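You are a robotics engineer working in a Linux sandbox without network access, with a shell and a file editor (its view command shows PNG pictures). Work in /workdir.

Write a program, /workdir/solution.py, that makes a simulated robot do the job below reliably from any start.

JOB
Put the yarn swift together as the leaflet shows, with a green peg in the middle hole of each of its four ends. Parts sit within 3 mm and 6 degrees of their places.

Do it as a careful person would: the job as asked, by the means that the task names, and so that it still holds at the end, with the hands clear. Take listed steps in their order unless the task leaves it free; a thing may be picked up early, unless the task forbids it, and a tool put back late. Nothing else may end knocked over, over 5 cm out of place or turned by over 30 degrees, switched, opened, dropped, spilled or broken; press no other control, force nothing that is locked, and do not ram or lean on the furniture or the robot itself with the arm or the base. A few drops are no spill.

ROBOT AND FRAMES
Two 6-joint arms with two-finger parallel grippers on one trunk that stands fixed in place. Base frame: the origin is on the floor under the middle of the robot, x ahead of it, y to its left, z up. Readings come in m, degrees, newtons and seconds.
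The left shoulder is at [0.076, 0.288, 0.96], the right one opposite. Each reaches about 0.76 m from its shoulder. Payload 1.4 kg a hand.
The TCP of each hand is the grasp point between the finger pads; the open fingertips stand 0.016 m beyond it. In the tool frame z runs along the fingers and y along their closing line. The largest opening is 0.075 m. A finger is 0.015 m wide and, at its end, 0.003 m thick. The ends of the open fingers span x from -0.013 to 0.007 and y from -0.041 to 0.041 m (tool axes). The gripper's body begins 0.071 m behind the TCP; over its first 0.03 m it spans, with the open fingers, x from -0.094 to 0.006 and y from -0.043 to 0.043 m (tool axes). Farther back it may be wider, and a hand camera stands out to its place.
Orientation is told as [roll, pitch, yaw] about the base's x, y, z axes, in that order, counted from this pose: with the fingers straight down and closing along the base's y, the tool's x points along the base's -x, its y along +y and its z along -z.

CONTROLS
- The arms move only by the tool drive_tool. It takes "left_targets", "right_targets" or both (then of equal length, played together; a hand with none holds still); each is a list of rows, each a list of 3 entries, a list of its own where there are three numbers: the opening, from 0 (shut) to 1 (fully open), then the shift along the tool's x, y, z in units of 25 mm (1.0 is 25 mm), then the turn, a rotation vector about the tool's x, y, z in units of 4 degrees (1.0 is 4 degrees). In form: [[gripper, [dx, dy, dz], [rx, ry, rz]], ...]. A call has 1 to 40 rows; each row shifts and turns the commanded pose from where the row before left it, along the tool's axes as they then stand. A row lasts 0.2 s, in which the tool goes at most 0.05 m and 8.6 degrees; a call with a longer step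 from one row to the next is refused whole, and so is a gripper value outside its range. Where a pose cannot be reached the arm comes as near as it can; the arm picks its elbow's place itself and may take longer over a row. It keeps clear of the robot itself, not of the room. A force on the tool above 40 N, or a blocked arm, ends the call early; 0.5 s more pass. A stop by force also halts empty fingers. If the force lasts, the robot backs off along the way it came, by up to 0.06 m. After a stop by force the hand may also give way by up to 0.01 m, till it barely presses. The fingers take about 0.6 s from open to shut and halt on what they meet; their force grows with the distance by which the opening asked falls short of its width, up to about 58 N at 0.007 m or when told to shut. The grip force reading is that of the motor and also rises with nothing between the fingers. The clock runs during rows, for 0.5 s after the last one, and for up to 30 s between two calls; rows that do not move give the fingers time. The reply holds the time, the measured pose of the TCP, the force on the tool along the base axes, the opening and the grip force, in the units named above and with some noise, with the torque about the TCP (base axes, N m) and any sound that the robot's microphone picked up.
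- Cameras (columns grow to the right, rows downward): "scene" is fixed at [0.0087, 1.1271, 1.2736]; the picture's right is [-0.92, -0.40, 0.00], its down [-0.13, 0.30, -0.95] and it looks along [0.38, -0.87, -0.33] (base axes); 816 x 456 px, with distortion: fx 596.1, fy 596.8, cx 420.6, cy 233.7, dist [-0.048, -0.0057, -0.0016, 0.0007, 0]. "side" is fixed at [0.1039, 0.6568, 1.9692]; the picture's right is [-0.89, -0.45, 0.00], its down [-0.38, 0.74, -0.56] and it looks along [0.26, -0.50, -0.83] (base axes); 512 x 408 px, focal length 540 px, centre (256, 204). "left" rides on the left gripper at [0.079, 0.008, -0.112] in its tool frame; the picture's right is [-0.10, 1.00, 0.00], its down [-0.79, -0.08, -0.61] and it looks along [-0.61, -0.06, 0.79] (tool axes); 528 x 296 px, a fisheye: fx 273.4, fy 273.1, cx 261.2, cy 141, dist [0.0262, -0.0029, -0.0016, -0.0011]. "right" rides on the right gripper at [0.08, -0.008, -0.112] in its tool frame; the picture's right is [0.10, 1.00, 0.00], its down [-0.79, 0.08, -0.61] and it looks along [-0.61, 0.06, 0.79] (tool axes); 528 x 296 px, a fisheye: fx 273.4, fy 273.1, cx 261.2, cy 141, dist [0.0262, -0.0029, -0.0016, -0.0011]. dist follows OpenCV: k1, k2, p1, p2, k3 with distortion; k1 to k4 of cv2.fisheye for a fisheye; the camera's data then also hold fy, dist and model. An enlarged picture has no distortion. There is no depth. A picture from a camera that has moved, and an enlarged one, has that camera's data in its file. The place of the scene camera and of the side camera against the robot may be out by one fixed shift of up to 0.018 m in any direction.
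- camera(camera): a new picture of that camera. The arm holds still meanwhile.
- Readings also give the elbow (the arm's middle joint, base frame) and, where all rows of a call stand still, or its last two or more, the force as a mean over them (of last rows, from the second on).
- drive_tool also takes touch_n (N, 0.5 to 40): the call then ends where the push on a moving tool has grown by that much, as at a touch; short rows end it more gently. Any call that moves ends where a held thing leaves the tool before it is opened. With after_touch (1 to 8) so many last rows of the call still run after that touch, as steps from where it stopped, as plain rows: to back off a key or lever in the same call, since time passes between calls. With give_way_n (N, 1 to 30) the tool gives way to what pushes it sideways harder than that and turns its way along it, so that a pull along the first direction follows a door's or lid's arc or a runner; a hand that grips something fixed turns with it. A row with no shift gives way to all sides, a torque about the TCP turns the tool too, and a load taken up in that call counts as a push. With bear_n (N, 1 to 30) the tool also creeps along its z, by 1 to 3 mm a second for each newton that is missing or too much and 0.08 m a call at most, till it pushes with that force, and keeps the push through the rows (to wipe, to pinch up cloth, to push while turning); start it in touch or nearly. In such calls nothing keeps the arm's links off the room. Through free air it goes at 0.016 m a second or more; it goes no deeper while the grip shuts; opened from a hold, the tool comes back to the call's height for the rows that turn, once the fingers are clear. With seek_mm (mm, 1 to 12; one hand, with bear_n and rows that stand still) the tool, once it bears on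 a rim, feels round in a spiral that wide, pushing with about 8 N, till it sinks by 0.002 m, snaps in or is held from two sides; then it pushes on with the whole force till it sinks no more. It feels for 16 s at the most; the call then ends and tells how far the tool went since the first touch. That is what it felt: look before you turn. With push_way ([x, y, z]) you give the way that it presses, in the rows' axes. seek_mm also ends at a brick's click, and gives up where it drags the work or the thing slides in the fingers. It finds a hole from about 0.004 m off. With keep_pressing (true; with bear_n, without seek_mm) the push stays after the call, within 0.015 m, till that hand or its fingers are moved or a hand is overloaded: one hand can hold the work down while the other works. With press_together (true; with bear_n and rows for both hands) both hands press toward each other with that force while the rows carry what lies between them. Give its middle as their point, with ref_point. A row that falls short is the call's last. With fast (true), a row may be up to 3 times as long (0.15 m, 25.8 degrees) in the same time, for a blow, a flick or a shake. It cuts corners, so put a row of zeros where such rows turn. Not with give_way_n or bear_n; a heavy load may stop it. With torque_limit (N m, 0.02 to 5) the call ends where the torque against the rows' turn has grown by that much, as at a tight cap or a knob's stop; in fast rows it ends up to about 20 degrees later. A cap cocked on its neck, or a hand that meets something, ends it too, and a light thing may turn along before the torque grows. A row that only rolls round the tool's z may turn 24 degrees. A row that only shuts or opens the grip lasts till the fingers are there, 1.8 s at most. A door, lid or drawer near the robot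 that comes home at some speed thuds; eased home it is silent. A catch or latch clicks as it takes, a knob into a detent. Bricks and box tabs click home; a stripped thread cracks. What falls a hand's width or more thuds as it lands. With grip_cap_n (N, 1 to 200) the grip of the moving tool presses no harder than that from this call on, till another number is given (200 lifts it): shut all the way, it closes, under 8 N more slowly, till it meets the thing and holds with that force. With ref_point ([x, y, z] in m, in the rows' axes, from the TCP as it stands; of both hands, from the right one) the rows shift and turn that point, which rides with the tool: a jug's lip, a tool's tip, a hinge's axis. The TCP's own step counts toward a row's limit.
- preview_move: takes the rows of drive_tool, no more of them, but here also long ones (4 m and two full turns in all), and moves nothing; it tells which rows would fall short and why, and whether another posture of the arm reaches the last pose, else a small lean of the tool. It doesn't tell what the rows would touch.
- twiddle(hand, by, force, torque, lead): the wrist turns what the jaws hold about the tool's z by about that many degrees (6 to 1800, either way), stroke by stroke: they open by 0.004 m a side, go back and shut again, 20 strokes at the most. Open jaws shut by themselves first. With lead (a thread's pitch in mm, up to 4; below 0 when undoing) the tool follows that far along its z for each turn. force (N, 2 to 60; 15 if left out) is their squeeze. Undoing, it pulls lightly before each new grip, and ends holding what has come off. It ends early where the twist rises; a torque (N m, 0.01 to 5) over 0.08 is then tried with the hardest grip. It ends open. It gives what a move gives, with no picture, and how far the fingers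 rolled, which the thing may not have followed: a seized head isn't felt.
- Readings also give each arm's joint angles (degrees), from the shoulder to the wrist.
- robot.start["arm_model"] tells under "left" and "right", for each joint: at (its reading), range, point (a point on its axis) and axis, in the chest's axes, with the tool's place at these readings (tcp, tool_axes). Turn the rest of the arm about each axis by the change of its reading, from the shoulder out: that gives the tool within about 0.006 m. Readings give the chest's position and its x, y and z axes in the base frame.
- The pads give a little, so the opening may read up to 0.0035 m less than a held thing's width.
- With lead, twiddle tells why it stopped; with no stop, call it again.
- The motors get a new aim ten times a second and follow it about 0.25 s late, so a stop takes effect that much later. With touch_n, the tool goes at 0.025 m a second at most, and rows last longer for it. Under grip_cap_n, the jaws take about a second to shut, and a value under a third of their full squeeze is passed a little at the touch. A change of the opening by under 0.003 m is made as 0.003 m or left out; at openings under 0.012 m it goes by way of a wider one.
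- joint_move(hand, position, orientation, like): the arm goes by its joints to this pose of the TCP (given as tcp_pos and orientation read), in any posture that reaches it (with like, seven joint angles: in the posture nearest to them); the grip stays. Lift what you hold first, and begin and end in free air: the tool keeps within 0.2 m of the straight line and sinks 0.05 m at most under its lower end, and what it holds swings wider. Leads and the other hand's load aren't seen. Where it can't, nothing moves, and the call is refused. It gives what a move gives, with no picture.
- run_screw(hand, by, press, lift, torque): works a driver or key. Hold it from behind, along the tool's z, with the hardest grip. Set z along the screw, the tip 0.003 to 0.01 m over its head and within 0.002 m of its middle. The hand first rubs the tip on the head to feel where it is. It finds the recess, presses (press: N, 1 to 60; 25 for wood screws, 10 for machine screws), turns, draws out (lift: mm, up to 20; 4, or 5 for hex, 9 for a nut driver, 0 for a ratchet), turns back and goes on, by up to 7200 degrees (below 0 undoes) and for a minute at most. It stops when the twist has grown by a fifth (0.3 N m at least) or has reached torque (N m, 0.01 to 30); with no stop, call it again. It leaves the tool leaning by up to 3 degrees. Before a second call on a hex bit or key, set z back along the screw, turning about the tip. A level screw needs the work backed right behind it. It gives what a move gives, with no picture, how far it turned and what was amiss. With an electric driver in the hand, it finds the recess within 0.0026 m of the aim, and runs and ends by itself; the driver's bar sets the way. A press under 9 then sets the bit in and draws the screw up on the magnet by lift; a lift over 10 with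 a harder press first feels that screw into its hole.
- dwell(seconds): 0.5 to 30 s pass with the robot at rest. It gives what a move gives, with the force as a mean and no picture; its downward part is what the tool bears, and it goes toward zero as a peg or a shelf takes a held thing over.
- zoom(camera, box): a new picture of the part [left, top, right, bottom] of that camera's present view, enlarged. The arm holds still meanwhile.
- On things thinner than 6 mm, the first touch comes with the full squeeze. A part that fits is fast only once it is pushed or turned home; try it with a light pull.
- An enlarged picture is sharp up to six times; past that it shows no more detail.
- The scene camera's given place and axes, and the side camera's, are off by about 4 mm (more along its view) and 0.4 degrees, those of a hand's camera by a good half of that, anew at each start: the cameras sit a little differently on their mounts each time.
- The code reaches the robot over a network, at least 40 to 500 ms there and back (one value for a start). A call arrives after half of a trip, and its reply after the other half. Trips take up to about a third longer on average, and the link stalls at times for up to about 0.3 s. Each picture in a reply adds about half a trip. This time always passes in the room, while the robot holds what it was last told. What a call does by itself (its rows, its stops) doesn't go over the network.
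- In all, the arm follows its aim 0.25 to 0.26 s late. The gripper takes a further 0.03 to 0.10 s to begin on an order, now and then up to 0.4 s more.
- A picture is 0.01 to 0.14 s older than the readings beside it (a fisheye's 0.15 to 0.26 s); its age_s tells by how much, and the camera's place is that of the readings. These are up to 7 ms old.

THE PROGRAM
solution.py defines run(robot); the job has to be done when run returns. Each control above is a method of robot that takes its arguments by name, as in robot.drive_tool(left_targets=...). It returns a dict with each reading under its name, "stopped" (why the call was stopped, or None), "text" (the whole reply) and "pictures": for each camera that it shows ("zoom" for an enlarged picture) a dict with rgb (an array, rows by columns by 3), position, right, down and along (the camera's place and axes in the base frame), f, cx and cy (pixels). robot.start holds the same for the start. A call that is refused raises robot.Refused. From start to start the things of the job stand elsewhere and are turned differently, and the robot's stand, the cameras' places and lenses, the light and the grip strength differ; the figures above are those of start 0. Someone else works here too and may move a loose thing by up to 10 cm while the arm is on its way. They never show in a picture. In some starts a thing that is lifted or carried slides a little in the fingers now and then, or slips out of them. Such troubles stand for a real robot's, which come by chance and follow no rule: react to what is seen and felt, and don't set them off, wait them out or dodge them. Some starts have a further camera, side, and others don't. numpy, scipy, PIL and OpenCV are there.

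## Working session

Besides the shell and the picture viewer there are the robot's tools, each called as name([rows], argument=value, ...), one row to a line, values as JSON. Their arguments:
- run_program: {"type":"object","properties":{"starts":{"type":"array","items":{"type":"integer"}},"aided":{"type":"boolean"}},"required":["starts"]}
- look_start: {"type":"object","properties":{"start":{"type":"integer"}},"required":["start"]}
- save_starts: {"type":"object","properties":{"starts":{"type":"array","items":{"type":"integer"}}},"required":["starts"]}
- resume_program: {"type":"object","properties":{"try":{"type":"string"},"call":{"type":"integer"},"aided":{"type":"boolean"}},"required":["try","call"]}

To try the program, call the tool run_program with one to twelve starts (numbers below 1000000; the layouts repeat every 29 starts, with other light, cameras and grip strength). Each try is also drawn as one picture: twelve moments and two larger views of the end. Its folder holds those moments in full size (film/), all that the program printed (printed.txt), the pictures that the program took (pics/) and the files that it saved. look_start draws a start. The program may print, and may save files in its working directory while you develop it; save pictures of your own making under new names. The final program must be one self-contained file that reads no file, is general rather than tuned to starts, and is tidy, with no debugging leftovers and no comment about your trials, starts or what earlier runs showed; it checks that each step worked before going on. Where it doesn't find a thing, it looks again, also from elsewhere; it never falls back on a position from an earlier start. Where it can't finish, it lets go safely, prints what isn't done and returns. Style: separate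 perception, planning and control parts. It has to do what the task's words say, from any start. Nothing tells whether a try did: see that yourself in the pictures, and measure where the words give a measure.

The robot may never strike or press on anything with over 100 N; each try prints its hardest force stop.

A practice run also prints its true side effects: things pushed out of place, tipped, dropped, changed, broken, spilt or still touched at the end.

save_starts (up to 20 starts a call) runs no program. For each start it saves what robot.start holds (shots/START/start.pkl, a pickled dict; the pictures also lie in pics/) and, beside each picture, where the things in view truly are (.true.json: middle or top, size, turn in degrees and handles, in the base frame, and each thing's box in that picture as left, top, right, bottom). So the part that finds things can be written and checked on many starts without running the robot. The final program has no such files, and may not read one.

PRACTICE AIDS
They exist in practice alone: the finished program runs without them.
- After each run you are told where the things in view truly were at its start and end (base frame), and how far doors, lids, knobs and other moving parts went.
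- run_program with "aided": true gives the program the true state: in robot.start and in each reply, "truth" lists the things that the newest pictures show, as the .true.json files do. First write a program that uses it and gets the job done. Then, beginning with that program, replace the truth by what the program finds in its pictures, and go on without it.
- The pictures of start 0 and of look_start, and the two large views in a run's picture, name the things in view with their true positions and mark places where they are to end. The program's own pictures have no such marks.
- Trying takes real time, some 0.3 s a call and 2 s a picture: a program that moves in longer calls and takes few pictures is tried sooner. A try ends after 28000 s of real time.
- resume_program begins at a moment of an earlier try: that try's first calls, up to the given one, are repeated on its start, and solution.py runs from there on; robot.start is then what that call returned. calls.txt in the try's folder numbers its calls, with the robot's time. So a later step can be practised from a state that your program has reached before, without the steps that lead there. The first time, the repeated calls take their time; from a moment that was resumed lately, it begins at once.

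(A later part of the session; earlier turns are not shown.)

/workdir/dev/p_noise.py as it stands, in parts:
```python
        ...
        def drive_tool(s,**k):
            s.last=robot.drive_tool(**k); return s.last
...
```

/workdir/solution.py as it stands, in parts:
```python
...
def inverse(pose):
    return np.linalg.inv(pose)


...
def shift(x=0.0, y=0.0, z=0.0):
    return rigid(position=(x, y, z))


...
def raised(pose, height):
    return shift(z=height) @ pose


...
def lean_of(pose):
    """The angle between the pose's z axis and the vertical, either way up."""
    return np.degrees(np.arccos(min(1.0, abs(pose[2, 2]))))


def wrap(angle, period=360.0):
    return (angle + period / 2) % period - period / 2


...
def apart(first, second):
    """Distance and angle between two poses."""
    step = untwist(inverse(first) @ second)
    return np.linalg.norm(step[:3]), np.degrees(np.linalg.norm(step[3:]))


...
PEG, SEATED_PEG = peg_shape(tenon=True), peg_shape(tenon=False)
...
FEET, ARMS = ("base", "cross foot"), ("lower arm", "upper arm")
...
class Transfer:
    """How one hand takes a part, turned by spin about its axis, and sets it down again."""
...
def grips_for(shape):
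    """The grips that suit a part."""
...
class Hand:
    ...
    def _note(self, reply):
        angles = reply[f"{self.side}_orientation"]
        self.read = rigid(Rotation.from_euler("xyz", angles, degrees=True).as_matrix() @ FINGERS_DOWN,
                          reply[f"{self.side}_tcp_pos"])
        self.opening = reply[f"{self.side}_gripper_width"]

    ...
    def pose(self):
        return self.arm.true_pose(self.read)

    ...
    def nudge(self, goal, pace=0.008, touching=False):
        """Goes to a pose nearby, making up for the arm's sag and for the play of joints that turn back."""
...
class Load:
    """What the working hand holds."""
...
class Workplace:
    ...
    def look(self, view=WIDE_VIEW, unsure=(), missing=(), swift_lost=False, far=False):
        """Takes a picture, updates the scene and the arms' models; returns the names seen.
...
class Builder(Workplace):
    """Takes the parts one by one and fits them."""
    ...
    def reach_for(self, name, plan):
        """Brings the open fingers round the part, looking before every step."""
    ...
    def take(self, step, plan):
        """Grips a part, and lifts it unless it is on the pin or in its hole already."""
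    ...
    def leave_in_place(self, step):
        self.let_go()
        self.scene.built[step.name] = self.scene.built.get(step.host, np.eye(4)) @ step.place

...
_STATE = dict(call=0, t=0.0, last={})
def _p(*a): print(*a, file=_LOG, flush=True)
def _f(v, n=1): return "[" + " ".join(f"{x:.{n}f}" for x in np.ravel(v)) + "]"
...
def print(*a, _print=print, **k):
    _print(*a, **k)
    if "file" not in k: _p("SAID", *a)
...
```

```bash
cd /workdir/dev; python3 rat.py 101 336 350; echo; python3 rat.py 103 412 426; echo; python3 rat.py 92 347 360; echo; python3 rat.py 99 273 288; echo; python3 rat.py 87 270 340
```

```text
336 z        b430,46 a0/-44/0 a0/46/0 p8/-72/0 p0/-12/0 p0/-60/1   h7.8 m[-0.0 0.2] l0.2 t0.0 above7.9 spin1.2
337 d  477.0 b430,46 a0/-45/0 a0/46/0 p5/-72/0 p0/-12/0 p0/-60/1
338 z        b430,46 a0/-45/0 a0/46/0 p5/-72/0 p0/-12/0 p0/-60/1   h4.2 m[-0.3 0.1] l0.0 t0.0 above4.4 spin1.1
339 d  478.5 b430,46 a0/-44/0 a0/46/0 p2/-72/0 p0/-12/0 p0/-60/1
340 z        b430,46 a0/-44/0 a0/46/0 p2/-72/0 p0/-12/0 p0/-60/1   h1.3 m[-0.1 0.1] l0.2 t0.0 above1.6 spin1.1
341 d  481.3 b430,46 a0/-44/0 a0/46/0 p1/-72/0 p0/-12/0 p0/-60/1
342 d  483.6 b430,46 a0/-45/0 a0/46/0 p1/-72/0 p0/-12/0 p0/-60/1
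343 z        b430,46 a0/-45/0 a0/46/0 p1/-72/0 p0/-12/0 p0/-60/1 let_go jaw 40 ->  h0.1 m[-0.1 -0.2] l0.7 t0.0 above-0.4 spin1.5
344 d  485.7 b424,39 a2/-47/5 a3/43/1 p11/-60/8 p1/-16/1 p-5/-36/5
345 d  488.0 b420,44 a0/-124/1 a1/-33/2 p3/-67/2 p2/-90/4
346 d  491.5 b428,48 a1/-131/3 a2/-42/2 p-4/-8/3 p6/-98/3
347 z        b428,48 a1/-131/1 a1/-40/2 p-1/-6/1 p-1/-97/3 let_go jaw 40 ->  h1.4 m[-0.2 0.2] l2.1 t0.0 spin-1.0
348 d  494.5 b418,47 a0/-130/1 a0/-39/1 p3/18/2 p2/-118/3
349 d  497.3 b413,46 a1/-146/3 a1/-55/4 p10/-22/3 p-74/25/90
350 z        b413,46 a0/-147/0 a0/-57/1 p0/-24/2 p-74/25/90 STEP second peg TAKE second peg jaw 40 -> 

412 z        b363,18 a0/-91/0 a0/-1/0 p7/-60/1 p0/-45/0 p0/-48/0 p0/16/0   h6.6 m[0.1 0.1] l0.4 t0.0 above6.9 spin-1.0
413 d  600.4 b363,18 a0/-91/0 a0/-1/0 p5/-60/0 p0/-45/0 p0/-48/0 p0/16/0
414 z        b363,18 a0/-91/0 a0/-1/0 p5/-60/0 p0/-45/0 p0/-48/0 p0/16/0   h4.9 m[-0.0 0.1] l0.4 t0.0 above5.3
415 d  602.7 b363,18 a0/-91/0 a0/-1/0 p2/-60/0 p0/-45/0 p0/-48/0 p0/16/0
416 z        b363,18 a0/-91/0 a0/-1/0 p2/-60/0 p0/-45/0 p0/-48/0 p0/16/0   h1.9 m[-0.5 0.2] l0.3 t0.0 above2.3
417 d  605.8 b363,18 a0/-91/0 a0/-1/0 p1/-60/0 p0/-45/0 p0/-48/0 p0/16/0
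418 d  608.2 b363,18 a0/-91/0 a0/-1/0 p1/-60/0 p0/-45/0 p0/-48/0 p0/16/0
419 z        b363,18 a0/-91/0 a0/-1/0 p1/-60/0 p0/-45/0 p0/-48/0 p0/16/0 let_go jaw 40 ->  h0.1 m[-1.0 0.0] l0.7 t0.0 above-0.7
420 d  610.5 b370,25 a0/-155/2 a2/-65/5 p-2/-145/2 p1/-144/7 p5/-124/3 p4/-31/3
421 d  613.0 b365,25 a1/-131/1 a2/-41/4 p-1/-121/2 p11/-142/6 p3/-143/2 p8/-51/8
422 d  616.4 b364,38 a1/-65/2 a1/24/3 p-2/-10/2 p-2/-10/4 p5/-124/6 p4/-33/1
423 z        b366,37 a1/-73/3 a1/18/2 p3/-20/4 p9/-16/4 p0/-124/1 p-5/-39/4 let_go jaw 40 -> 
424 d  623.0 b350,21 a1/-151/3 a2/-61/4 p5/-27/3 p2/-4/2 p-74/-39/90 p-6/-78/5
425 d  625.9 b355,24 a0/-178/0 a0/-89/0 p-74/-13/90 p0/-54/0 p-74/-39/90
426 z        b355,24 a0/-178/0 a0/-89/0 p-74/-13/90 p0/-54/1 p-74/-39/90  

347 z        b431,-56 a0/16/0 a0/-75/0 p8/-34/0 p-1/-65/0 p0/-52/0   h6.9 m[-0.0 0.2] l0.5 t0.0 above7.9
348 d  554.0 b431,-56 a0/16/0 a0/-75/0 p6/-34/0 p-1/-65/0 p0/-52/0
349 z        b431,-56 a0/16/0 a0/-75/0 p6/-34/0 p-1/-65/0 p0/-52/0   h5.5 m[-0.0 0.2] l0.7 t0.0 above6.5
350 d  555.7 b431,-56 a0/16/0 a0/-75/0 p3/-35/0 p-1/-65/0 p0/-52/0
351 z        b431,-56 a0/16/0 a0/-75/0 p3/-35/0 p-1/-65/0 p0/-52/0   h2.0 m[-0.1 0.2] l0.3 t0.0 above3.1
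352 d  558.1 b431,-56 a0/16/0 a0/-75/0 p1/-35/0 p-1/-65/0 p0/-52/0
353 d  560.6 b431,-56 a0/16/0 a0/-75/0 p1/-35/0 p-1/-65/0 p0/-52/0
354 z        b431,-56 a0/16/0 a0/-75/0 p1/-35/0 p-1/-65/0 p0/-52/0 let_go jaw 40 ->  h0.1 m[2.0 0.1] l0.6 t0.0 above-0.6
355 d  563.0 b424,-49 a1/21/1 a1/-69/1 p3/-33/1 p0/-82/2 p4/-36/2
356 d  565.5 b418,-60 a0/80/0 a0/-10/0 p0/24/0 p2/41/2 p1/47/2
357 d  571.0 b430,-82 a0/109/1 a2/19/4 p-5/76/6 p2/52/1 p-1/51/1
358 z        b429,-85 a1/111/0 a2/21/3 p-4/77/5 p1/53/1 p2/54/3 let_go jaw 40 ->  h4.0 m[-1.2 -0.2] l0.2 t0.0
359 d  574.6 b419,-82 a2/108/3 a5/18/4 p-2/6/6 p-4/51/6 p8/52/4
360 d  579.1 b420,-104 a1/65/2 a1/-25/2 p-2/-14/3 p4/76/3 p1/54/3

273 z        b438,37 a0/9/0 a0/-81/0 p7/-30/0 p-1/1/0 p0/-59/0   h5.8 m[-0.1 0.2] l0.4 t0.0 above6.7
274 d  482.8 b438,37 a0/9/0 a0/-81/0 p4/-30/0 p-1/1/0 p0/-59/0
275 z        b438,37 a0/9/0 a0/-81/0 p4/-30/0 p-1/1/0 p0/-59/0   h3.5 m[-0.2 -0.2] l0.5 t0.0 above4.5
276 d  484.9 b438,37 a0/9/0 a0/-81/0 p2/-30/0 p-1/1/0 p0/-59/0
277 z        b438,37 a0/9/0 a0/-81/0 p2/-30/0 p-1/1/0 p0/-59/0   h0.8 m[-0.6 -0.3] l0.4 t0.0 above1.7
278 d  487.7 b438,37 a0/9/0 a0/-81/0 p1/-30/0 p-1/1/0 p0/-59/0
279 d  490.3 b438,37 a0/9/0 a0/-81/0 p1/-30/0 p-1/1/0 p0/-59/0
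280 z        b438,37 a0/9/0 a0/-81/0 p1/-30/0 p-1/1/0 p0/-59/0 let_go jaw 40 ->  h-1.1 m[-0.1 -0.2] l0.5 t0.0 above-1.6
281 d  493.1 b436,37 a2/25/4 a4/-65/4 p8/-30/4 p-4/17/3 p3/-54/5
282 d  495.7 b434,33 a3/-42/3 a4/-132/2 p8/-53/5 p2/-121/2 p3/-30/5
283 d  501.0 b421,28 a1/-44/3 a2/-134/4 p10/-56/3 p-1/-100/7 p-3/13/4
284 z        b421,28 a1/-53/2 a2/-143/4 p7/-65/5 p-3/-110/6 p-3/-29/1 let_go jaw 40 -> 
285 d  507.7 b417,23 a1/-59/4 a3/-148/2 p3/-48/6 p1/-105/4
286 d  510.5 b415,25 a0/-66/0 a0/-155/0 p0/-56/0 p0/-142/0
287 z        b415,25 a0/-66/0 a0/-155/0 p0/-56/0 p0/-142/0  
288 z        b415,25 a0/-66/0 a0/-155/0 p0/-56/0 p0/-142/0   h0.9 m[-0.3 -0.2] l0.6 t0.0 spin17.3 SWIFT[0.420 0.024]y-83

270 z        b449,-97 a0/0/0 a0/-90/0 p10/-43/0 p-1/-37/0   h9.8 m[-0.0 -0.1] l0.4 t0.0 above10.1
271 d  409.0 b449,-97 a0/1/0 a0/-90/0 p6/-42/1 p-1/-37/0
272 z        b449,-97 a0/1/0 a0/-90/0 p6/-42/1 p-1/-37/0   h5.7 m[-0.3 0.1] l0.5 t0.0 above6.0
273 d  411.2 b449,-97 a0/0/0 a0/-90/0 p-1/-37/0 p3/-42/1
274 z        b449,-97 a0/0/0 a0/-90/0 p-1/-37/0 p3/-42/1   h3.3 m[-0.3 0.1] l0.3 t0.0 above3.5
275 d  413.1 b449,-97 a0/0/0 a0/-90/0 p-1/-37/0 p0/-42/0
276 z        b449,-97 a0/0/0 a0/-90/0 p-1/-37/0 p0/-42/0   h0.6 m[-0.7 0.1] l0.2 t0.0 above0.8
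277 d  415.6 b449,-97 a0/0/0 a0/-90/0 p-1/-37/0 p0/-42/0
278 d  418.0 b449,-97 a0/0/0 a0/-90/0 p-1/-37/0 p0/-42/0
279 z        b449,-97 a0/0/0 a0/-90/0 p-1/-37/0 p0/-42/0 let_go jaw 40 ->  h0.3 m[-0.5 0.1] l0.5 t0.0 above-1.0
280 d  419.9 b449,-97 a0/0/0 a0/-90/0 p1/-37/0 p0/-42/0
281 z        b449,-97 a0/0/0 a0/-90/0 p1/-37/0 p0/-42/0   h1.4 m[-0.1 0.4] l0.4 t0.0 above1.0
282 d  422.3 b449,-97 a0/0/0 a0/-90/0 p0/-37/0 p0/-42/0
283 d  424.7 b449,-97 a0/0/0 a0/-90/0 p0/-37/0 p0/-42/0
284 d  429.6 b449,-97 a0/0/0 a0/-90/0 p0/-37/0 p0/-42/0
285 z        b449,-97 a0/0/0 a0/-90/0 p0/-37/0 p0/-42/0 let_go jaw 40 ->  h-0.4 m[0.8 0.2] l0.8 t0.0
286 d  432.4 b449,-97 a0/0/0 a0/-90/0 p0/-37/0 p0/-42/0
287 d  436.7 b449,-97 a0/0/0 a0/-90/0 p0/-37/0 p0/-42/0
288 z        b449,-97 a0/0/0 a0/-90/0 p0/-37/0 p0/-42/0 STEP first peg TAKE first peg jaw 40 -> 
289 d  439.3 b449,-97 a0/0/0 a0/-90/0 p0/-37/0 p0/-42/0
290 z        b449,-97 a0/0/0 a0/-90/0 p0/-37/0 p0/-42/0  
291 d  442.2 b449,-97 a0/0/0 a0/-90/0 p0/-37/0 p0/-42/0
292 z        b449,-97 a0/0/0 a0/-90/0 p0/-37/0 p0/-42/0  
293 d  443.8 b449,-97 a0/0/0 a0/-90/0 p0/-37/0 p0/-42/0
294 z        b449,-97 a0/0/0 a0/-90/0 p0/-37/0 p0/-42/0  
295 d  445.3 b449,-97 a0/0/0 a0/-90/0 p0/-37/0 p0/-42/0
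296 z        b449,-97 a0/0/0 a0/-90/0 p0/-37/0 p0/-42/0  
297 d  447.3 b449,-97 a0/0/0 a0/-90/0 p0/-37/0 p0/-42/0
298 d  449.3 b449,-97 a0/0/0 a0/-90/0 p0/-37/0 p0/-42/0
299 z        b449,-97 a0/0/0 a0/-90/0 p0/-37/0 p0/-42/0 jaw 0 ->  h9.1 m[55.3 -312.5] l0.3 t0.0 above10.1
300 d  451.4 b449,-97 a0/0/0 a0/-90/0 p0/-37/0 p0/-42/0
301 d  457.2 b449,-97 a0/0/0 a0/-90/0 p0/-37/0 p0/-42/0
302 z        b449,-97 a0/0/0 a0/-90/0 p0/-37/0 p0/-42/0 steady left TAKE second peg jaw 40 -> 
303 d  460.2 b449,-97 a0/0/0 a0/-90/0 p0/-37/0 p0/-42/0
304 z        b449,-97 a0/0/0 a0/-90/0 p0/-37/0 p0/-42/0  
305 d  463.6 b449,-97 a0/0/0 a0/-90/0 p0/-37/0 p0/-42/0
306 z        b449,-97 a0/0/0 a0/-90/0 p0/-37/0 p0/-42/0  
307 d  465.9 b447,-98 a0/0/0 a0/-91/2 p1/-36/2 p0/-43/0
308 z        b447,-97 a0/0/0 a2/-90/6 p0/-43/0 p1/-33/7 jaw 0 ->  h0.4 m[-0.3 -0.1] l0.9 t0.0 above-0.3
309 d  472.8 b446,-95 a0/2/0 a0/-88/0 p0/-43/1 p118/-7/0 p-74/-25/90
310 d  474.8 b446,-95 a0/2/0 a0/-88/0 p0/-43/1 p49/-7/1 p-74/-25/90
311 z        b446,-95 a0/2/0 a0/-88/0 p0/-43/1 p49/-7/1 p-74/-25/90   h49.2 m[-0.0 -6.3] l0.8 t0.0 above49.4
312 z        b446,-95 a0/2/0 a0/-88/0 p0/-43/1 p49/-7/1 p-74/-25/90 plug_in  h49.2 m[-0.2 -6.4] l0.8 t0.0 above49.3
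313 d  478.8 b446,-95 a0/2/0 a0/-88/0 p0/-43/1 p23/-5/0 p-74/-25/90
314 z        b446,-95 a0/2/0 a0/-88/0 p0/-43/1 p23/-5/0 p-74/-25/90   h22.9 m[-3.4 1.0] l0.1 t0.0 above22.7 spin1.2
315 d  480.4 b446,-95 a0/2/0 a0/-88/0 p0/-43/1 p18/-5/0 p-74/-25/90
316 z        b446,-95 a0/2/0 a0/-88/0 p0/-43/1 p18/-5/0 p-74/-25/90   h17.6 m[0.4 -0.3] l0.3 t0.0 above17.8 spin1.2
317 d  482.0 b446,-95 a0/2/0 a0/-88/0 p0/-43/1 p17/-5/0 p-74/-25/90
318 z        b446,-95 a0/2/0 a0/-88/0 p0/-43/1 p17/-5/0 p-74/-25/90   h17.4 m[1.2 0.2] l0.1 t0.0 above17.5 spin1.0
319 d  483.9 b446,-95 a0/2/0 a0/-88/0 p0/-43/1 p16/-5/0 p-74/-25/90
320 z        b446,-95 a0/2/0 a0/-88/0 p0/-43/1 p16/-5/0 p-74/-25/90   h16.4 m[0.7 0.2] l0.2 t0.0 above16.6 spin1.0
321 d  485.7 b446,-95 a0/2/0 a0/-88/0 p0/-43/1 p16/-5/0 p-74/-25/90
322 z        b446,-95 a0/2/0 a0/-88/0 p0/-43/1 p16/-5/0 p-74/-25/90   h16.2 m[-0.2 -0.3] l0.3 t0.0 above16.2 spin1.2
323 d  487.3 b446,-95 a0/2/0 a0/-88/0 p0/-43/1 p15/-5/1 p-74/-25/90
324 z        b446,-95 a0/2/0 a0/-88/0 p0/-43/1 p15/-5/1 p-74/-25/90   h14.7 m[-0.3 0.1] l0.4 t0.0 above14.7 spin1.1
325 d  489.1 b446,-95 a0/2/0 a0/-88/0 p0/-43/1 p13/-5/0 p-74/-25/90
326 z        b446,-95 a0/2/0 a0/-88/0 p0/-43/1 p13/-5/0 p-74/-25/90   h13.4 m[0.3 -0.1] l0.1 t0.0 above13.5 spin1.1
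327 d  491.1 b446,-95 a0/2/0 a0/-88/0 p0/-43/1 p8/-5/0 p-74/-25/90
328 z        b446,-95 a0/2/0 a0/-88/0 p0/-43/1 p8/-5/0 p-74/-25/90   h7.6 m[-0.2 0.1] l0.2 t0.0 above7.5 spin1.2
329 d  492.8 b446,-95 a0/2/0 a0/-88/0 p0/-43/1 p5/-5/0 p-74/-25/90
330 z        b446,-95 a0/2/0 a0/-88/0 p0/-43/1 p5/-5/0 p-74/-25/90   h4.9 m[0.0 0.3] l0.1 t0.0 above4.9 spin1.1
331 d  494.4 b446,-95 a0/2/0 a0/-88/0 p0/-43/1 p2/-5/1 p-74/-25/90
332 z        b446,-95 a0/2/0 a0/-88/0 p0/-43/1 p2/-5/1 p-74/-25/90   h2.2 m[-0.2 0.0] l0.4 t0.0 above2.2 spin1.1
333 d  496.5 b446,-95 a0/2/0 a0/-88/0 p0/-43/1 p0/-5/0 p-74/-25/90
334 d  498.9 b446,-95 a0/2/0 a0/-88/0 p0/-43/1 p0/-5/0 p-74/-25/90
335 z        b446,-95 a0/2/0 a0/-88/0 p0/-43/1 p0/-5/0 p-74/-25/90 let_go jaw 40 ->  h-0.0 m[0.4 0.2] l0.7 t0.0 above0.2 spin1.1
336 d  501.2 b446,-95 a0/2/0 a0/-88/0 p0/-43/0 p0/-5/0 p-74/-25/90
337 d  503.6 b446,-95 a0/2/0 a0/-88/0 p0/-43/0 p0/-5/0 p-74/-25/90
338 d  509.3 b446,-95 a0/2/0 a0/-88/0 p0/-43/0 p0/-5/0 p-74/-25/90
339 z        b446,-95 a0/2/0 a0/-88/0 p0/-43/0 p0/-5/0 p-74/-25/90 let_go jaw 40 ->  h-0.3 m[1.0 0.0] l0.7 t0.0 spin1.2
340 d  513.2 b446,-95 a0/2/0 a0/-88/0 p0/-43/0 p0/-5/0 p-74/-25/90
```

```bash
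cd /workdir; cat dev/resume.py; cat build.sh; n=$(grep -n "#299 " runs/050_start87/trace.txt | head -1 | cut -d: -f1); sed -n "$((n)),$((n+14))p" runs/050_start87/trace.txt | cut -c1-150; cd dev; python3 t68.py 049 046 | grep -v "+ n\| n1 " 
```

```text
"""resume.py RUNFOLDER CALL : builds solution.py so that it goes on from the state after that call of the run (a step's start, or the call before a look)"""
import sys, pickle, base64, subprocess
L=pickle.load(open(f'/workdir/runs/{sys.argv[1]}/rec.pkl','rb'))['looks']; n=int(sys.argv[2])
subprocess.run('/workdir/build.sh')
open('/workdir/solution.py','a').write('_RESUME = %r\n'%base64.b64encode(L[-n] if -n in L else L[n+1]).decode())
#!/bin/sh
# build.sh [final]
cd /workdir; cat src/[a-z]_*.py > solution.py
[ "$1" = final ] || cat dev/z_debug.py >> solution.py
python3 -c "import ast;ast.parse(open('/workdir/solution.py').read())"
  #299 r p199 p499 W[3 0] h9.1 m[55.3 -312.5] l0.3 t0.0 above10.1
   > steady left tilt 42 spin 285
TAKE second peg #299 t=449.3 left tilt 42 x0 spins 285 285 cost 4 at [0.347 -0.096 0.788]
     jaw 40 -> 39.6
  #302 l p299 ft96 lo99 up99 ba77 W[3 0]
     nudge err[1.3 -2.0 1.6] lag[0.8 -3.0 2.8] F[0 -0 -1] w39.6
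  #304 l p291 ft97 lo99 up96 ba74 W[3 1]
     nudge err[-1.5 -2.8 0.6] lag[-0.3 -2.8 1.9] F[0 1 0] w39.6
  #306 l p299 ft94 lo99 up96 ba83 W[4 2]
     jaw 0 -> 14.6
  #308 l p298 ft92 lo98 ba85 W[4 1] h0.4 m[-0.3 -0.1] l0.9 t0.0 above-0.3
     nudge err[2.8 -0.3 8.0] lag[0.0 -1.1 0.4] F[0 -0 0] w14.4
  #311 r p199 lo99 up99 ba93 W[5 -1] h49.2 m[-0.0 -6.3] l0.8 t0.0 above49.4
   > plug_in
  #312 r p199 lo99 W[5 -1] h49.2 m[-0.2 -6.4] l0.8 t0.0 above49.3
046_start35
   #255 l n2 z[0 0] own0.0 t[0 0] dy0
   #318 l n3 z[-1 0 1] own-1.0 t[0 0] dy0
   #369 l n4 z[0 0 0 0] own0.0 t[0 0] dy0
046_start60
   #429 r n2 z[0 3] own3.0 t[2 2] dy0
   #479 l n3 z[0 3 6] own0.0 t[2 2] dy0
   #531 l n4 z[0 3 3 6] own3.0 t[1 1] dy0
046_start64
   #253 l n2 z[0 0] own0.0 t[0 0] dy0
   #312 l n3 z[0 0 0] own0.0 t[0 0] dy0
   #359 l n4 z[-1 0 0 2] own-1.0 t[0 1] dy160
046_start65
   
046_start68
   #217 l n2 z[0 0] own0.0 t[0 0] dy0
   #282 l n3 z[0 0 0] own0.0 t[0 0] dy1
   #335 l n4 z[0 1 0 0] own0.0 t[0 0] dy0
046_start69
   #305 l n2 z[0 0] own0.0 t[0 0] dy0
   #362 l n3 z[0 0 0] own0.0 t[0 0] dy0
   #409 l n4 z[0 0 0 0] own0.0 t[0 0] dy0
046_start70
   #233 l n2 z[0 0] own0.0 t[0 0] dy0
   #288 l n3 z[1 0 0] own1.0 t[0 0] dy0
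   #339 l n4 z[0 1 -1 0] own-1.0 t[0 1] dy5
046_start71
   #222 l n2 z[0 0] own0.0 t[0 0] dy0
   #277 l n3 z[0 0 0] own0.0 t[0 0] dy1
   #336 l n4 z[0 0 0 0] own0.0 t[0 0] dy0
046_start72
   #273 l n2 z[0 0] own0.0 t[0 0] dy0
   #326 l n3 z[0 0 0] own0.0 t[0 0] dy0
   #373 l n4 z[0 0 0 0] own0.0 t[0 0] dy0
   #394 r n4 z[0 0 0 1] own1.0 t[0 0] dy0
046_start73
   #244 l n2 z[0 -1] own-1.0 t[0 0] dy0
   #293 l n3 z[0 0 0] own0.0 t[0 0] dy0
   #338 l n4 z[0 1 0 0] own0.0 t[0 0] dy0
046_start74
   #251 l n2 z[0 0] own0.0 t[0 0] dy0
   #306 l n3 z[0 0 0] own0.0 t[0 0] dy0
046_start75
   #276 l n2 z[0 0] own0.0 t[0 0] dy0
   #331 l n3 z[0 0 0] own0.0 t[0 0] dy0
   #384 l n4 z[-1 0 0 2] own-1.0 t[0 1] dy110
049_start60
   #257 l n2 z[0 0] own0.0 t[0 0] dy0
   #307 l n3 z[1 0 0] own1.0 t[0 0] dy0
   #365 l n4 z[0 0 0 0] own0.0 t[0 0] dy0
049_start65
   #254 l n2 z[1 3] own1.0 t[2 1] dy41
   #507 r n2 z[0 0] own0.0 t[0 0] dy0
   #608 l n3 z[0 0 0] own0.0 t[0 0] dy0
   #804 l n4 z[0 0 1 0] own1.0 t[0 0] dy0
049_start76
   #252 l n2 z[0 0] own0.0 t[0 0] dy0
   #308 l n3 z[0 0 0] own0.0 t[0 0] dy0
   #356 l n4 z[0 0 1 0] own1.0 t[0 0] dy0
049_start87
   
049_start88
   #255 l n2 z[0 0] own0.0 t[0 0] dy0
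   #311 l n3 z[0 0 0] own0.0 t[0 0] dy0
   #365 l n4 z[0 0 1 0] own1.0 t[0 0] dy0
049_start89
   #299 l n2 z[1 0] own1.0 t[0 0] dy0
   #353 l n3 z[0 0 0] own0.0 t[0 0] dy0
   #409 l n4 z[0 0 0 1] own0.0 t[0 0] dy0
049_start90
   #300 l n2 z[0 -1] own-1.0 t[0 0] dy0
   #360 l n3 z[0 0 0] own0.0 t[0 0] dy0
   #455 l n4 z[1 0 0 0] own1.0 t[0 0] dy0
049_start91
   #306 l n2 z[0 0] own0.0 t[0 0] dy0
   #360 l n3 z[0 0 0] own0.0 t[0 0] dy0
   #404 l n4 z[0 1 0 0] own0.0 t[0 0] dy0
049_start92
   
049_start93
   #274 l n2 z[0 0] own0.0 t[0 0] dy0
   #330 l n3 z[0 0 0] own0.0 t[0 0] dy0
   #380 l n4 z[0 0 0 1] own0.0 t[0 0] dy0
049_start94
   #252 l n2 z[0 1] own1.0 t[0 0] dy0
   #306 l n3 z[-1 0 1] own-1.0 t[0 0] dy0
   #354 l n4 z[0 0 0 0] own0.0 t[0 0] dy0
049_start95
   #233 l n2 z[0 0] own0.0 t[0 0] dy0
   #283 l n3 z[0 1 0] own0.0 t[0 0] dy0
   #339 l n4 z[0 0 0 0] own0.0 t[0 0] dy0
```

```bash
cd /workdir; cat > dev/bench_lib.py <<'EOF'

# ---- bench
import random as _rnd
def _true():
    T = _STATE["last"].get("truth") or []
    b = [t for t in T if t["name"].endswith("base")]
    if not b: return None
    o = np.array(b[0]["centre"])
    arms = [t for t in T if t["name"].endswith("swift arm")]
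    pegs = sorted([t for t in T if "yarn peg" in t["name"] and np.linalg.norm((t["centre"] - o)[:2]) < 0.2], key=lambda t: np.arctan2(*(t["centre"] - o)[1::-1]))
    return o, arms, pegs
def _ts():
    s = _true()
    if not s: return "-"
    o, arms, pegs = s
    return "b%d,%d " % tuple(np.round(o[:2] * 1000)) + " ".join("a%d/%d" % (t["yaw"], min(t["tilt"], 180 - t["tilt"])) for t in arms) + " " + " ".join("p%d/%d" % (round(t["centre"][2] * 1000) - 822, t["yaw"]) for t in pegs)
def _tilt(self):
    out = ""
    for n in ARMS:
        z = self.scene.things[n].pose
        out += " %s[%.2f %.2f]" % (n[:2], np.degrees(np.arcsin(z[2, 0])), np.degrees(np.arcsin(z[2, 1])))
    return out
def _say(self, what):
    h = self.hand
    print("%-10s #%d z%.1f F%s" % (what, _STATE["call"], 1000 * h.read[2, 3], _f(_STATE["last"].get(h.side + "_force", []), 0)), _tilt(self), "|", _ts())
def _shaken(before):
    s = _true()
    return not s or len(s[2]) < len(before[2]) or any(abs(wrap(min(s[2], key=lambda u: np.linalg.norm(np.subtract(u["centre"], t["centre"])))["yaw"] - t["yaw"])) > 8 for t in before[2])
EOF
cat > dev/bench1.py <<'EOF'
def bench(self):
    name = self.load.name
    handle = next(s for s in self.steps if s.name == name)
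    plan, hand = self.load.plan, self.hand
    rnd = _rnd.Random(1)
    for cycle in range(8):
        self.look(); _say(self, "held")
        if cycle:
            hand.nudge(shift(rnd.uniform(-1, 1) / 1000, rnd.uniform(-1, 1) / 1000, -rnd.uniform(0.3, 2) / 1000) @ hand.pose, pace=0.003)
            self.look(); _say(self, "pressed")
        low = hand.pose
        for _ in range(3):
            hand.nudge(raised(low, 0.003), pace=0.002)
            self.look(); _say(self, "lifted")
            if hand.pose[2, 3] - low[2, 3] > 0.002: break
        before = _true()
        self.leave_in_place(handle)
        self.look(); _say(self, "left")
        if _shaken(before): return print("RATTLE at release")
        before = _true()
        self.take(handle, replace(plan, spin=0.0))
        if _shaken(before): return print("RATTLE at grip")
Builder.build = bench
Builder.withdraw = lambda self: None
EOF
python3 dev/resume.py 050_start101 342; cat dev/bench_lib.py dev/bench1.py >> solution.py; grep -n "^342\|^343\|^ *342\|^ *343" runs/050_start101/calls.txt | cut -c1-150
```

```text
342:342 483.6 s drive_tool
343:343 483.7 s zoom
```

resume_program(try="runs/050_start101", call=342, aided=true)

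```text
start 101: the program ran to its end; ended at 660 s after 142 calls; force stops 0; side effects: swift peg is still touched; picture: runs/051_start101/film.png
truly, at the start (base frame, m): swift base middle [0.497, 0.041, 0.77], turned -12.0 degrees; dark cross foot middle [0.495, 0.349, 0.763], turned 2.0 degrees; bearing disc middle [0.669, -0.235, 0.752], turned -48.0 degrees; swift arm middle [0.492, 0.429, 0.763], turned 2.0 degrees; swift arm middle [0.489, 0.509, 0.763], turned 2.0 degrees; green yarn peg middle [0.41, -0.138, 0.798], turned -92.0 degrees; green yarn peg middle [0.407, -0.238, 0.798], turned -92.0 degrees; green yarn peg middle [0.51, -0.141, 0.798], turned -92.0 degrees; green yarn peg middle [0.507, -0.241, 0.798], turned -92.0 degrees; closet door middle [0.377, -0.616, 1.056], slid to 0.88 (shut 0.0, open 0.88); swift bar board middle [0.492, 0.429, 0.747], turned -88.0 degrees; swift peg board middle [0.508, -0.201, 0.752], turned -92.0 degrees
truly, at the end (base frame, m): swift base middle [0.43, 0.046, 0.77], turned -46.0 degrees; dark cross foot middle [0.43, 0.046, 0.749], turned 44.0 degrees; bearing disc middle [0.43, 0.045, 0.764], turned 59.0 degrees; swift arm middle [0.43, 0.046, 0.779], turned -45.0 degrees; swift arm middle [0.429, 0.046, 0.779], turned 46.0 degrees; green yarn peg middle [0.503, 0.121, 0.822], turned -12.0 degrees; green yarn peg middle [0.504, -0.028, 0.822], turned -72.0 degrees; green yarn peg middle [0.355, 0.119, 0.822], turned -58.0 degrees; green yarn peg middle [0.506, -0.241, 0.798], turned -92.0 degrees; swift peg board middle [0.507, -0.201, 0.752], turned -92.0 degrees; swift bar board middle [0.492, 0.429, 0.747], turned -88.0 degrees; yarn swift leaflet middle [0.863, 0.109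, 0.873], turned -93.0 degrees
truly, parts that move: closet door slides from 0 (shut) to 880 (open) mm: 880 at the start, 880 to 880 on the way, 880 at the end
0 a46/0 p0/-72 p0/-12 p0/-59
pressed    #39 z839.2 F[]  lo[0.77 -0.13] up[-0.26 -0.33] | b430,46 a-45/1 a46/1 p2/-72 p0/-12 p-1/-59
lifted     #41 z842.2 F[]  lo[-0.03 -0.24] up[-0.22 -0.04] | b430,46 a-45/0 a46/0 p0/-73 p0/-12 p2/-59
left       #44 z929.4 F[]  lo[0.10 0.03] up[-0.30 0.03] | b430,46 a-45/0 a46/0 p0/-73 p0/-12 p0/-59
held       #54 z840.3 F[]  lo[0.07 -0.21] up[-0.26 -0.00] | b430,46 a-45/0 a46/0 p0/-73 p0/-12 p0/-59
pressed    #56 z840.0 F[]  lo[0.10 -0.18] up[-0.26 0.02] | b430,46 a-45/0 a46/0 p0/-73 p0/-12 p0/-59
lifted     #58 z843.5 F[]  lo[0.01 -0.16] up[-0.23 -0.05] | b430,46 a-45/0 a46/0 p0/-73 p0/-12 p2/-59
left       #61 z929.4 F[]  lo[0.06 0.10] up[-0.24 0.04] | b430,46 a-45/0 a46/0 p0/-73 p0/-12 p0/-59
held       #71 z839.7 F[]  lo[0.09 -0.16] up[-0.20 0.01] | b430,46 a-45/0 a46/0 p0/-73 p0/-12 p0/-59
pressed    #73 z840.2 F[]  lo[0.02 -0.11] up[-0.19 0.01] | b430,46 a-45/0 a46/0 p0/-73 p0/-12 p0/-59
lifted     #75 z843.8 F[]  lo[-0.05 -0.12] up[-0.22 -0.09] | b430,46 a-45/0 a46/0 p0/-73 p0/-13 p4/-59
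left       #78 z930.0 F[]  lo[0.02 0.05] up[-0.19 0.06] | b430,46 a-45/0 a46/0 p0/-73 p0/-13 p0/-59
held       #90 z841.0 F[]  lo[0.03 -0.04] up[-0.19 0.05] | b430,46 a-45/0 a46/0 p0/-73 p0/-13 p0/-58
pressed    #92 z840.4 F[]  lo[0.33 -0.16] up[-0.19 0.02] | b430,46 a-45/0 a46/0 p1/-73 p0/-12 p0/-58
lifted     #94 z842.5 F[]  lo[-0.06 -0.14] up[-0.22 -0.03] | b430,46 a-45/0 a46/0 p0/-73 p0/-12 p1/-58
lifted     #96 z843.9 F[]  lo[-0.05 0.15] up[0.08 -0.00] | b430,46 a-45/0 a46/0 p0/-73 p0/-12 p2/-58
left       #99 z930.3 F[]  lo[0.07 -0.08] up[-0.32 0.08] | b430,46 a-45/0 a46/0 p0/-73 p0/-12 p0/-58
held       #109 z838.0 F[]  lo[0.21 -0.15] up[-0.26 -0.00] | b430,46 a-45/0 a46/0 p0/-72 p0/-12 p0/-58
pressed    #111 z837.5 F[]  lo[0.55 -0.03] up[-0.27 -0.21] | b430,46 a-45/1 a46/1 p2/-72 p0/-12 p-1/-58
lifted     #113 z840.7 F[]  lo[-0.12 0.05] up[-0.17 0.03] | b430,46 a-44/0 a46/0 p0/-72 p0/-12 p2/-58
left       #116 z929.2 F[]  lo[0.09 -0.07] up[-0.21 0.04] | b430,46 a-44/0 a46/0 p0/-72 p0/-12 p0/-58
held       #126 z837.7 F[]  lo[0.10 -0.08] up[-0.17 0.02] | b430,46 a-45/0 a46/0 p0/-72 p0/-12 p0/-58
pressed    #128 z838.3 F[]  lo[0.07 -0.08] up[-0.21 -0.02] | b430,46 a-44/0 a46/0 p0/-72 p0/-12 p0/-58
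lifted     #130 z841.9 F[]  lo[-0.06 -0.02] up[-0.16 0.00] | b430,46 a-44/0 a46/0 p0/-72 p0/-12 p4/-58
left       #133 z928.3 F[]  lo[0.08 0.02] up[-0.17 0.06] | b430,46 a-44/0 a46/0 p0/-72 p0/-12 p0/-58
The yarn swift is together.
```

```bash
cd /workdir; sed -i 's/^    print("%-10s/    _p("BENCH %-10s/' dev/bench_lib.py; cat > dev/bench2.py <<'EOF'
def bench(self):
    name = "second peg"
    handle = next(s for s in self.steps if s.name == name)
    hand = self.hand
    grip = [g for g in grips_for(SEATED_PEG) if abs(lean_of(g.tool) - 42) < 1]
    grip = min(grip, key=lambda g: apart(self.scene.things[name].pose @ g.tool, hand.pose)[0])
    _p("BENCH depth", grip.depth)
    plan = Transfer(hand.arm, grip, 0.0, 0.0, 0.0)
    for cycle in range(14):
        self.reach_for(name, plan)
        want = 0.002 * (-1)**cycle
        for _ in range(6):
            off = (inverse(self.scene.things[name].pose @ grip.tool) @ hand.pose)[1, 3]
            if abs(off - want) < 0.0005: break
            hand.nudge(self.scene.things[name].pose @ grip.tool @ shift(y=want)); self.look()
        _say(self, "off%.1f" % (1000 * off))
        before, item, t = _true(), self.scene.things[name], _STATE["t"]
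        load = Load(name, plan, inverse(hand.pose) @ item.pose, item.pose)
        hand.order = 0.0
        rows = [[0.0, [0, 0, 0], [0, 0, 0]]]
        if cycle < 8:
            hand._note(hand.robot.drive_tool(left_targets=rows, grip_cap_n=3)); _say(self, "slow %.1f w%.1f g%.1f" % (_STATE["t"] - t, hand.opening * 1000, _STATE["last"]["left_grasp_force"]))
        hand._note(hand.robot.drive_tool(left_targets=rows, grip_cap_n=200)); _say(self, "shut %.1f w%.1f g%.1f" % (_STATE["t"] - t, hand.opening * 1000, _STATE["last"]["left_grasp_force"]))
        self.load = load; self.scene.built.pop(name); self.scene.things[name] = replace(item, shape=PEG)
        self.look(); _say(self, "held")
        if _shaken(before): return print("RATTLE at grip", cycle)
        low = hand.pose
        for _ in range(3):
            hand.nudge(raised(low, 0.003), pace=0.002)
            self.look(); _say(self, "lifted")
            if hand.pose[2, 3] - low[2, 3] > 0.002: break
        before = _true()
        self.leave_in_place(handle)
        self.look(); _say(self, "left")
        if _shaken(before): return print("RATTLE at release", cycle)
Builder.build = bench
Builder.withdraw = lambda self: None
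EOF
python3 dev/resume.py 050_start87 305; cat dev/bench_lib.py dev/bench2.py >> solution.py
```

```text
(no output)
```

resume_program(try="runs/050_start87", call=305, aided=true)

```text
start 87: the program ran to its end; ended at 526 s after 48 calls; force stops 0; side effects: swift peg is still touched; picture: runs/052_start87/film.png
truly, at the start (base frame, m): swift base middle [0.494, -0.008, 0.77], turned -12.0 degrees; dark cross foot middle [0.486, 0.196, 0.763], turned -14.0 degrees; bearing disc middle [0.653, -0.287, 0.752], turned -36.0 degrees; swift arm middle [0.505, 0.273, 0.763], turned -14.0 degrees; swift arm middle [0.524, 0.351, 0.763], turned -14.0 degrees; green yarn peg middle [0.411, -0.324, 0.798], turned -84.0 degrees; green yarn peg middle [0.421, -0.423, 0.798], turned -84.0 degrees; green yarn peg middle [0.51, -0.313, 0.798], turned -84.0 degrees; green yarn peg middle [0.521, -0.412, 0.798], turned -84.0 degrees; closet door middle [0.377, -0.766, 1.056], slid to 0.88 (shut 0.0, open 0.88); swift bar board middle [0.505, 0.273, 0.747], turned -104.0 degrees; swift peg board middle [0.516, -0.373, 0.752], turned -84.0 degrees
truly, at the end (base frame, m): swift base middle [0.45, -0.106, 0.77], turned -1.0 degrees; dark cross foot middle [0.451, -0.107, 0.749], turned -91.0 degrees; bearing disc middle [0.451, -0.106, 0.764], turned 24.0 degrees; swift arm middle [0.451, -0.107, 0.779], turned 10.0 degrees; swift arm middle [0.451, -0.106, 0.779], turned -80.0 degrees; green yarn peg middle [0.347, -0.124, 0.822], turned -53.0 degrees; green yarn peg middle [0.42, -0.423, 0.798], turned -84.0 degrees; green yarn peg middle [0.457, -0.047, 0.796], turned 36.0 degrees; green yarn peg middle [0.519, -0.412, 0.835],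 turned -84.0 degrees; swift peg board middle [0.515, -0.372, 0.752], turned -84.0 degrees; yarn swift leaflet middle [0.843, -0.118, 0.873], turned -95.0 degrees; closet door middle [0.377, -0.766, 1.056], slid to 0.88 (shut 0.0, open 0.88); swift bar board middle [0.505, 0.273, 0.747], turned -104.0 degrees
truly, parts that move: closet door slides from 0 (shut) to 880 (open) mm: 880 at the start, 880 to 880 on the way, 880 at the end
RATTLE at release 1
The yarn swift is together.
```

```bash
cd /workdir; grep BENCH runs/052_start87/trace.txt | cut -c7-170
```

```text
depth 0.05
off2.2     #11 z849.4 F[]  lo[-0.08 0.05] up[-0.39 0.45] | b449,-97 a0/0 a-90/0 p0/-37 p0/-42
slow 3.0 w15.4 g5.1 #12 z851.5 F[-1 1 -1]  lo[-0.08 0.05] up[-0.39 0.45] | b449,-97 a0/0 a-90/0 p0/-37 p0/-38
shut 4.3 w14.4 g51.3 #13 z851.4 F[1 1 0]  lo[-0.08 0.05] up[-0.39 0.45] | b449,-97 a0/0 a-90/0 p0/-37 p0/-38
held       #14 z850.7 F[]  lo[-0.06 0.04] up[-0.33 0.39] | b449,-97 a0/0 a-90/0 p0/-37 p0/-38
lifted     #16 z852.2 F[]  lo[-0.07 0.05] up[-0.31 0.43] | b449,-97 a0/0 a-90/0 p0/-37 p2/-38
lifted     #18 z854.3 F[]  lo[0.03 0.13] up[-0.30 0.35] | b449,-97 a0/0 a-90/0 p0/-37 p4/-38
left       #21 z940.3 F[]  lo[-0.19 0.14] up[-0.43 0.51] | b449,-97 a0/0 a-90/0 p0/-37 p0/-37
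off-1.9    #38 z846.4 F[]  lo[0.11 -0.14] up[-0.06 -0.23] | b449,-97 a0/0 a-90/0 p0/-37 p0/-37
slow 3.1 w15.4 g5.2 #39 z848.3 F[0 -1 -0]  lo[0.11 -0.14] up[-0.06 -0.23] | b449,-97 a0/0 a-90/0 p1/-36 p0/-37
shut 4.4 w14.6 g58.1 #40 z849.3 F[0 0 0]  lo[0.11 -0.14] up[-0.06 -0.23] | b449,-97 a0/0 a-90/0 p0/-37 p1/-36
held       #41 z848.4 F[]  lo[0.22 -0.00] up[-0.05 -0.13] | b449,-97 a0/0 a-90/0 p0/-37 p1/-36
lifted     #43 z848.8 F[]  lo[0.20 -0.03] up[-0.05 -0.09] | b449,-97 a-1/0 a-90/0 p0/-37 p2/-36
lifted     #45 z852.3 F[]  lo[0.24 -0.10] up[-0.05 -0.07] | b449,-97 a-1/0 a-90/0 p0/-37 p5/-36
left       #48 z938.4 F[]  lo[0.24 -0.10] up[-0.05 -0.07] | b450,-106 a10/0 a-80/0 p0/-53 p-26/36
```

```bash
cd /workdir/dev; python3 rat.py 87 36 48; grep -n "#4[0-9] \|nudge" ../runs/052_start87/trace.txt | tail -14 | cut -c1-160
```

```text
36 z        b449,-97 a0/0/0 a0/-90/0 p0/-37/0 p0/-37/0  
37 d  512.4 b449,-97 a0/0/0 a0/-90/0 p0/-37/0 p0/-37/0
38 z        b449,-97 a0/0/0 a0/-90/0 p0/-37/0 p0/-37/0  
39 d  515.5 b449,-97 a0/0/0 a0/-90/0 p1/-36/2 p0/-37/0
40 d  516.8 b449,-97 a0/0/0 a0/-90/0 p0/-37/0 p1/-36/2
41 z        b449,-97 a0/0/0 a0/-90/0 p0/-37/0 p1/-36/2  
42 d  519.0 b449,-97 a0/-1/0 a0/-90/0 p0/-37/0 p2/-36/2
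43 z        b449,-97 a0/-1/0 a0/-90/0 p0/-37/0 p2/-36/2  
44 d  520.9 b449,-97 a0/-1/0 a0/-90/0 p0/-37/0 p5/-36/1
45 z        b449,-97 a0/-1/0 a0/-90/0 p0/-37/0 p5/-36/1  
46 d  523.3 b447,-98 a0/8/1 a2/-83/3 p1/-25/3 p-4/-42/4
47 d  525.7 b450,-106 a0/10/0 a0/-80/0 p0/-53/0 p-26/36/90
48 z        b450,-106 a0/10/0 a0/-80/0 p0/-53/0 p-26/36/90 let_go jaw 40 -> 
37:     nudge err[0.2 -1.6 2.6] lag[0.2 -1.6 3.0] F[0 -1 0] w39.6
39:     nudge err[0.7 0.4 -1.0] lag[0.4 -0.7 1.3] F[1 -1 0] w39.6
41:     nudge err[1.0 -0.2 1.1] lag[0.8 -1.4 3.2] F[0 1 -1] w39.6
45:BENCH shut 4.4 w14.6 g58.1 #40 z849.3 F[0 0 0]  lo[0.11 -0.14] up[-0.06 -0.23] | b449,-97 a0/0 a-90/0 p0/-37 p1/-36
46:  #41 l p288 p393 ft99 lo98 up99 W[4 1]
47:BENCH held       #41 z848.4 F[]  lo[0.22 -0.00] up[-0.05 -0.13] | b449,-97 a0/0 a-90/0 p0/-37 p1/-36
48:     nudge err[0.7 0.1 -1.6] lag[0.3 -1.5 1.3] F[-0 0 -1] w14.6
49:  #43 l p286 p395 ft99 lo99 up99 W[3 1]
50:BENCH lifted     #43 z848.8 F[]  lo[0.20 -0.03] up[-0.05 -0.09] | b449,-97 a-1/0 a-90/0 p0/-37 p2/-36
51:     nudge err[0.8 0.0 1.7] lag[0.6 -2.0 3.9] F[0 0 -1] w14.6
52:  #45 l p299 p394 ft99 lo97 up99 W[5 1]
53:BENCH lifted     #45 z852.3 F[]  lo[0.24 -0.10] up[-0.05 -0.07] | b449,-97 a-1/0 a-90/0 p0/-37 p5/-36
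56:  #48 l p296 W[6 1]
57:BENCH left       #48 z938.4 F[]  lo[0.24 -0.10] up[-0.05 -0.07] | b450,-106 a10/0 a-80/0 p0/-53 p-26/36
```

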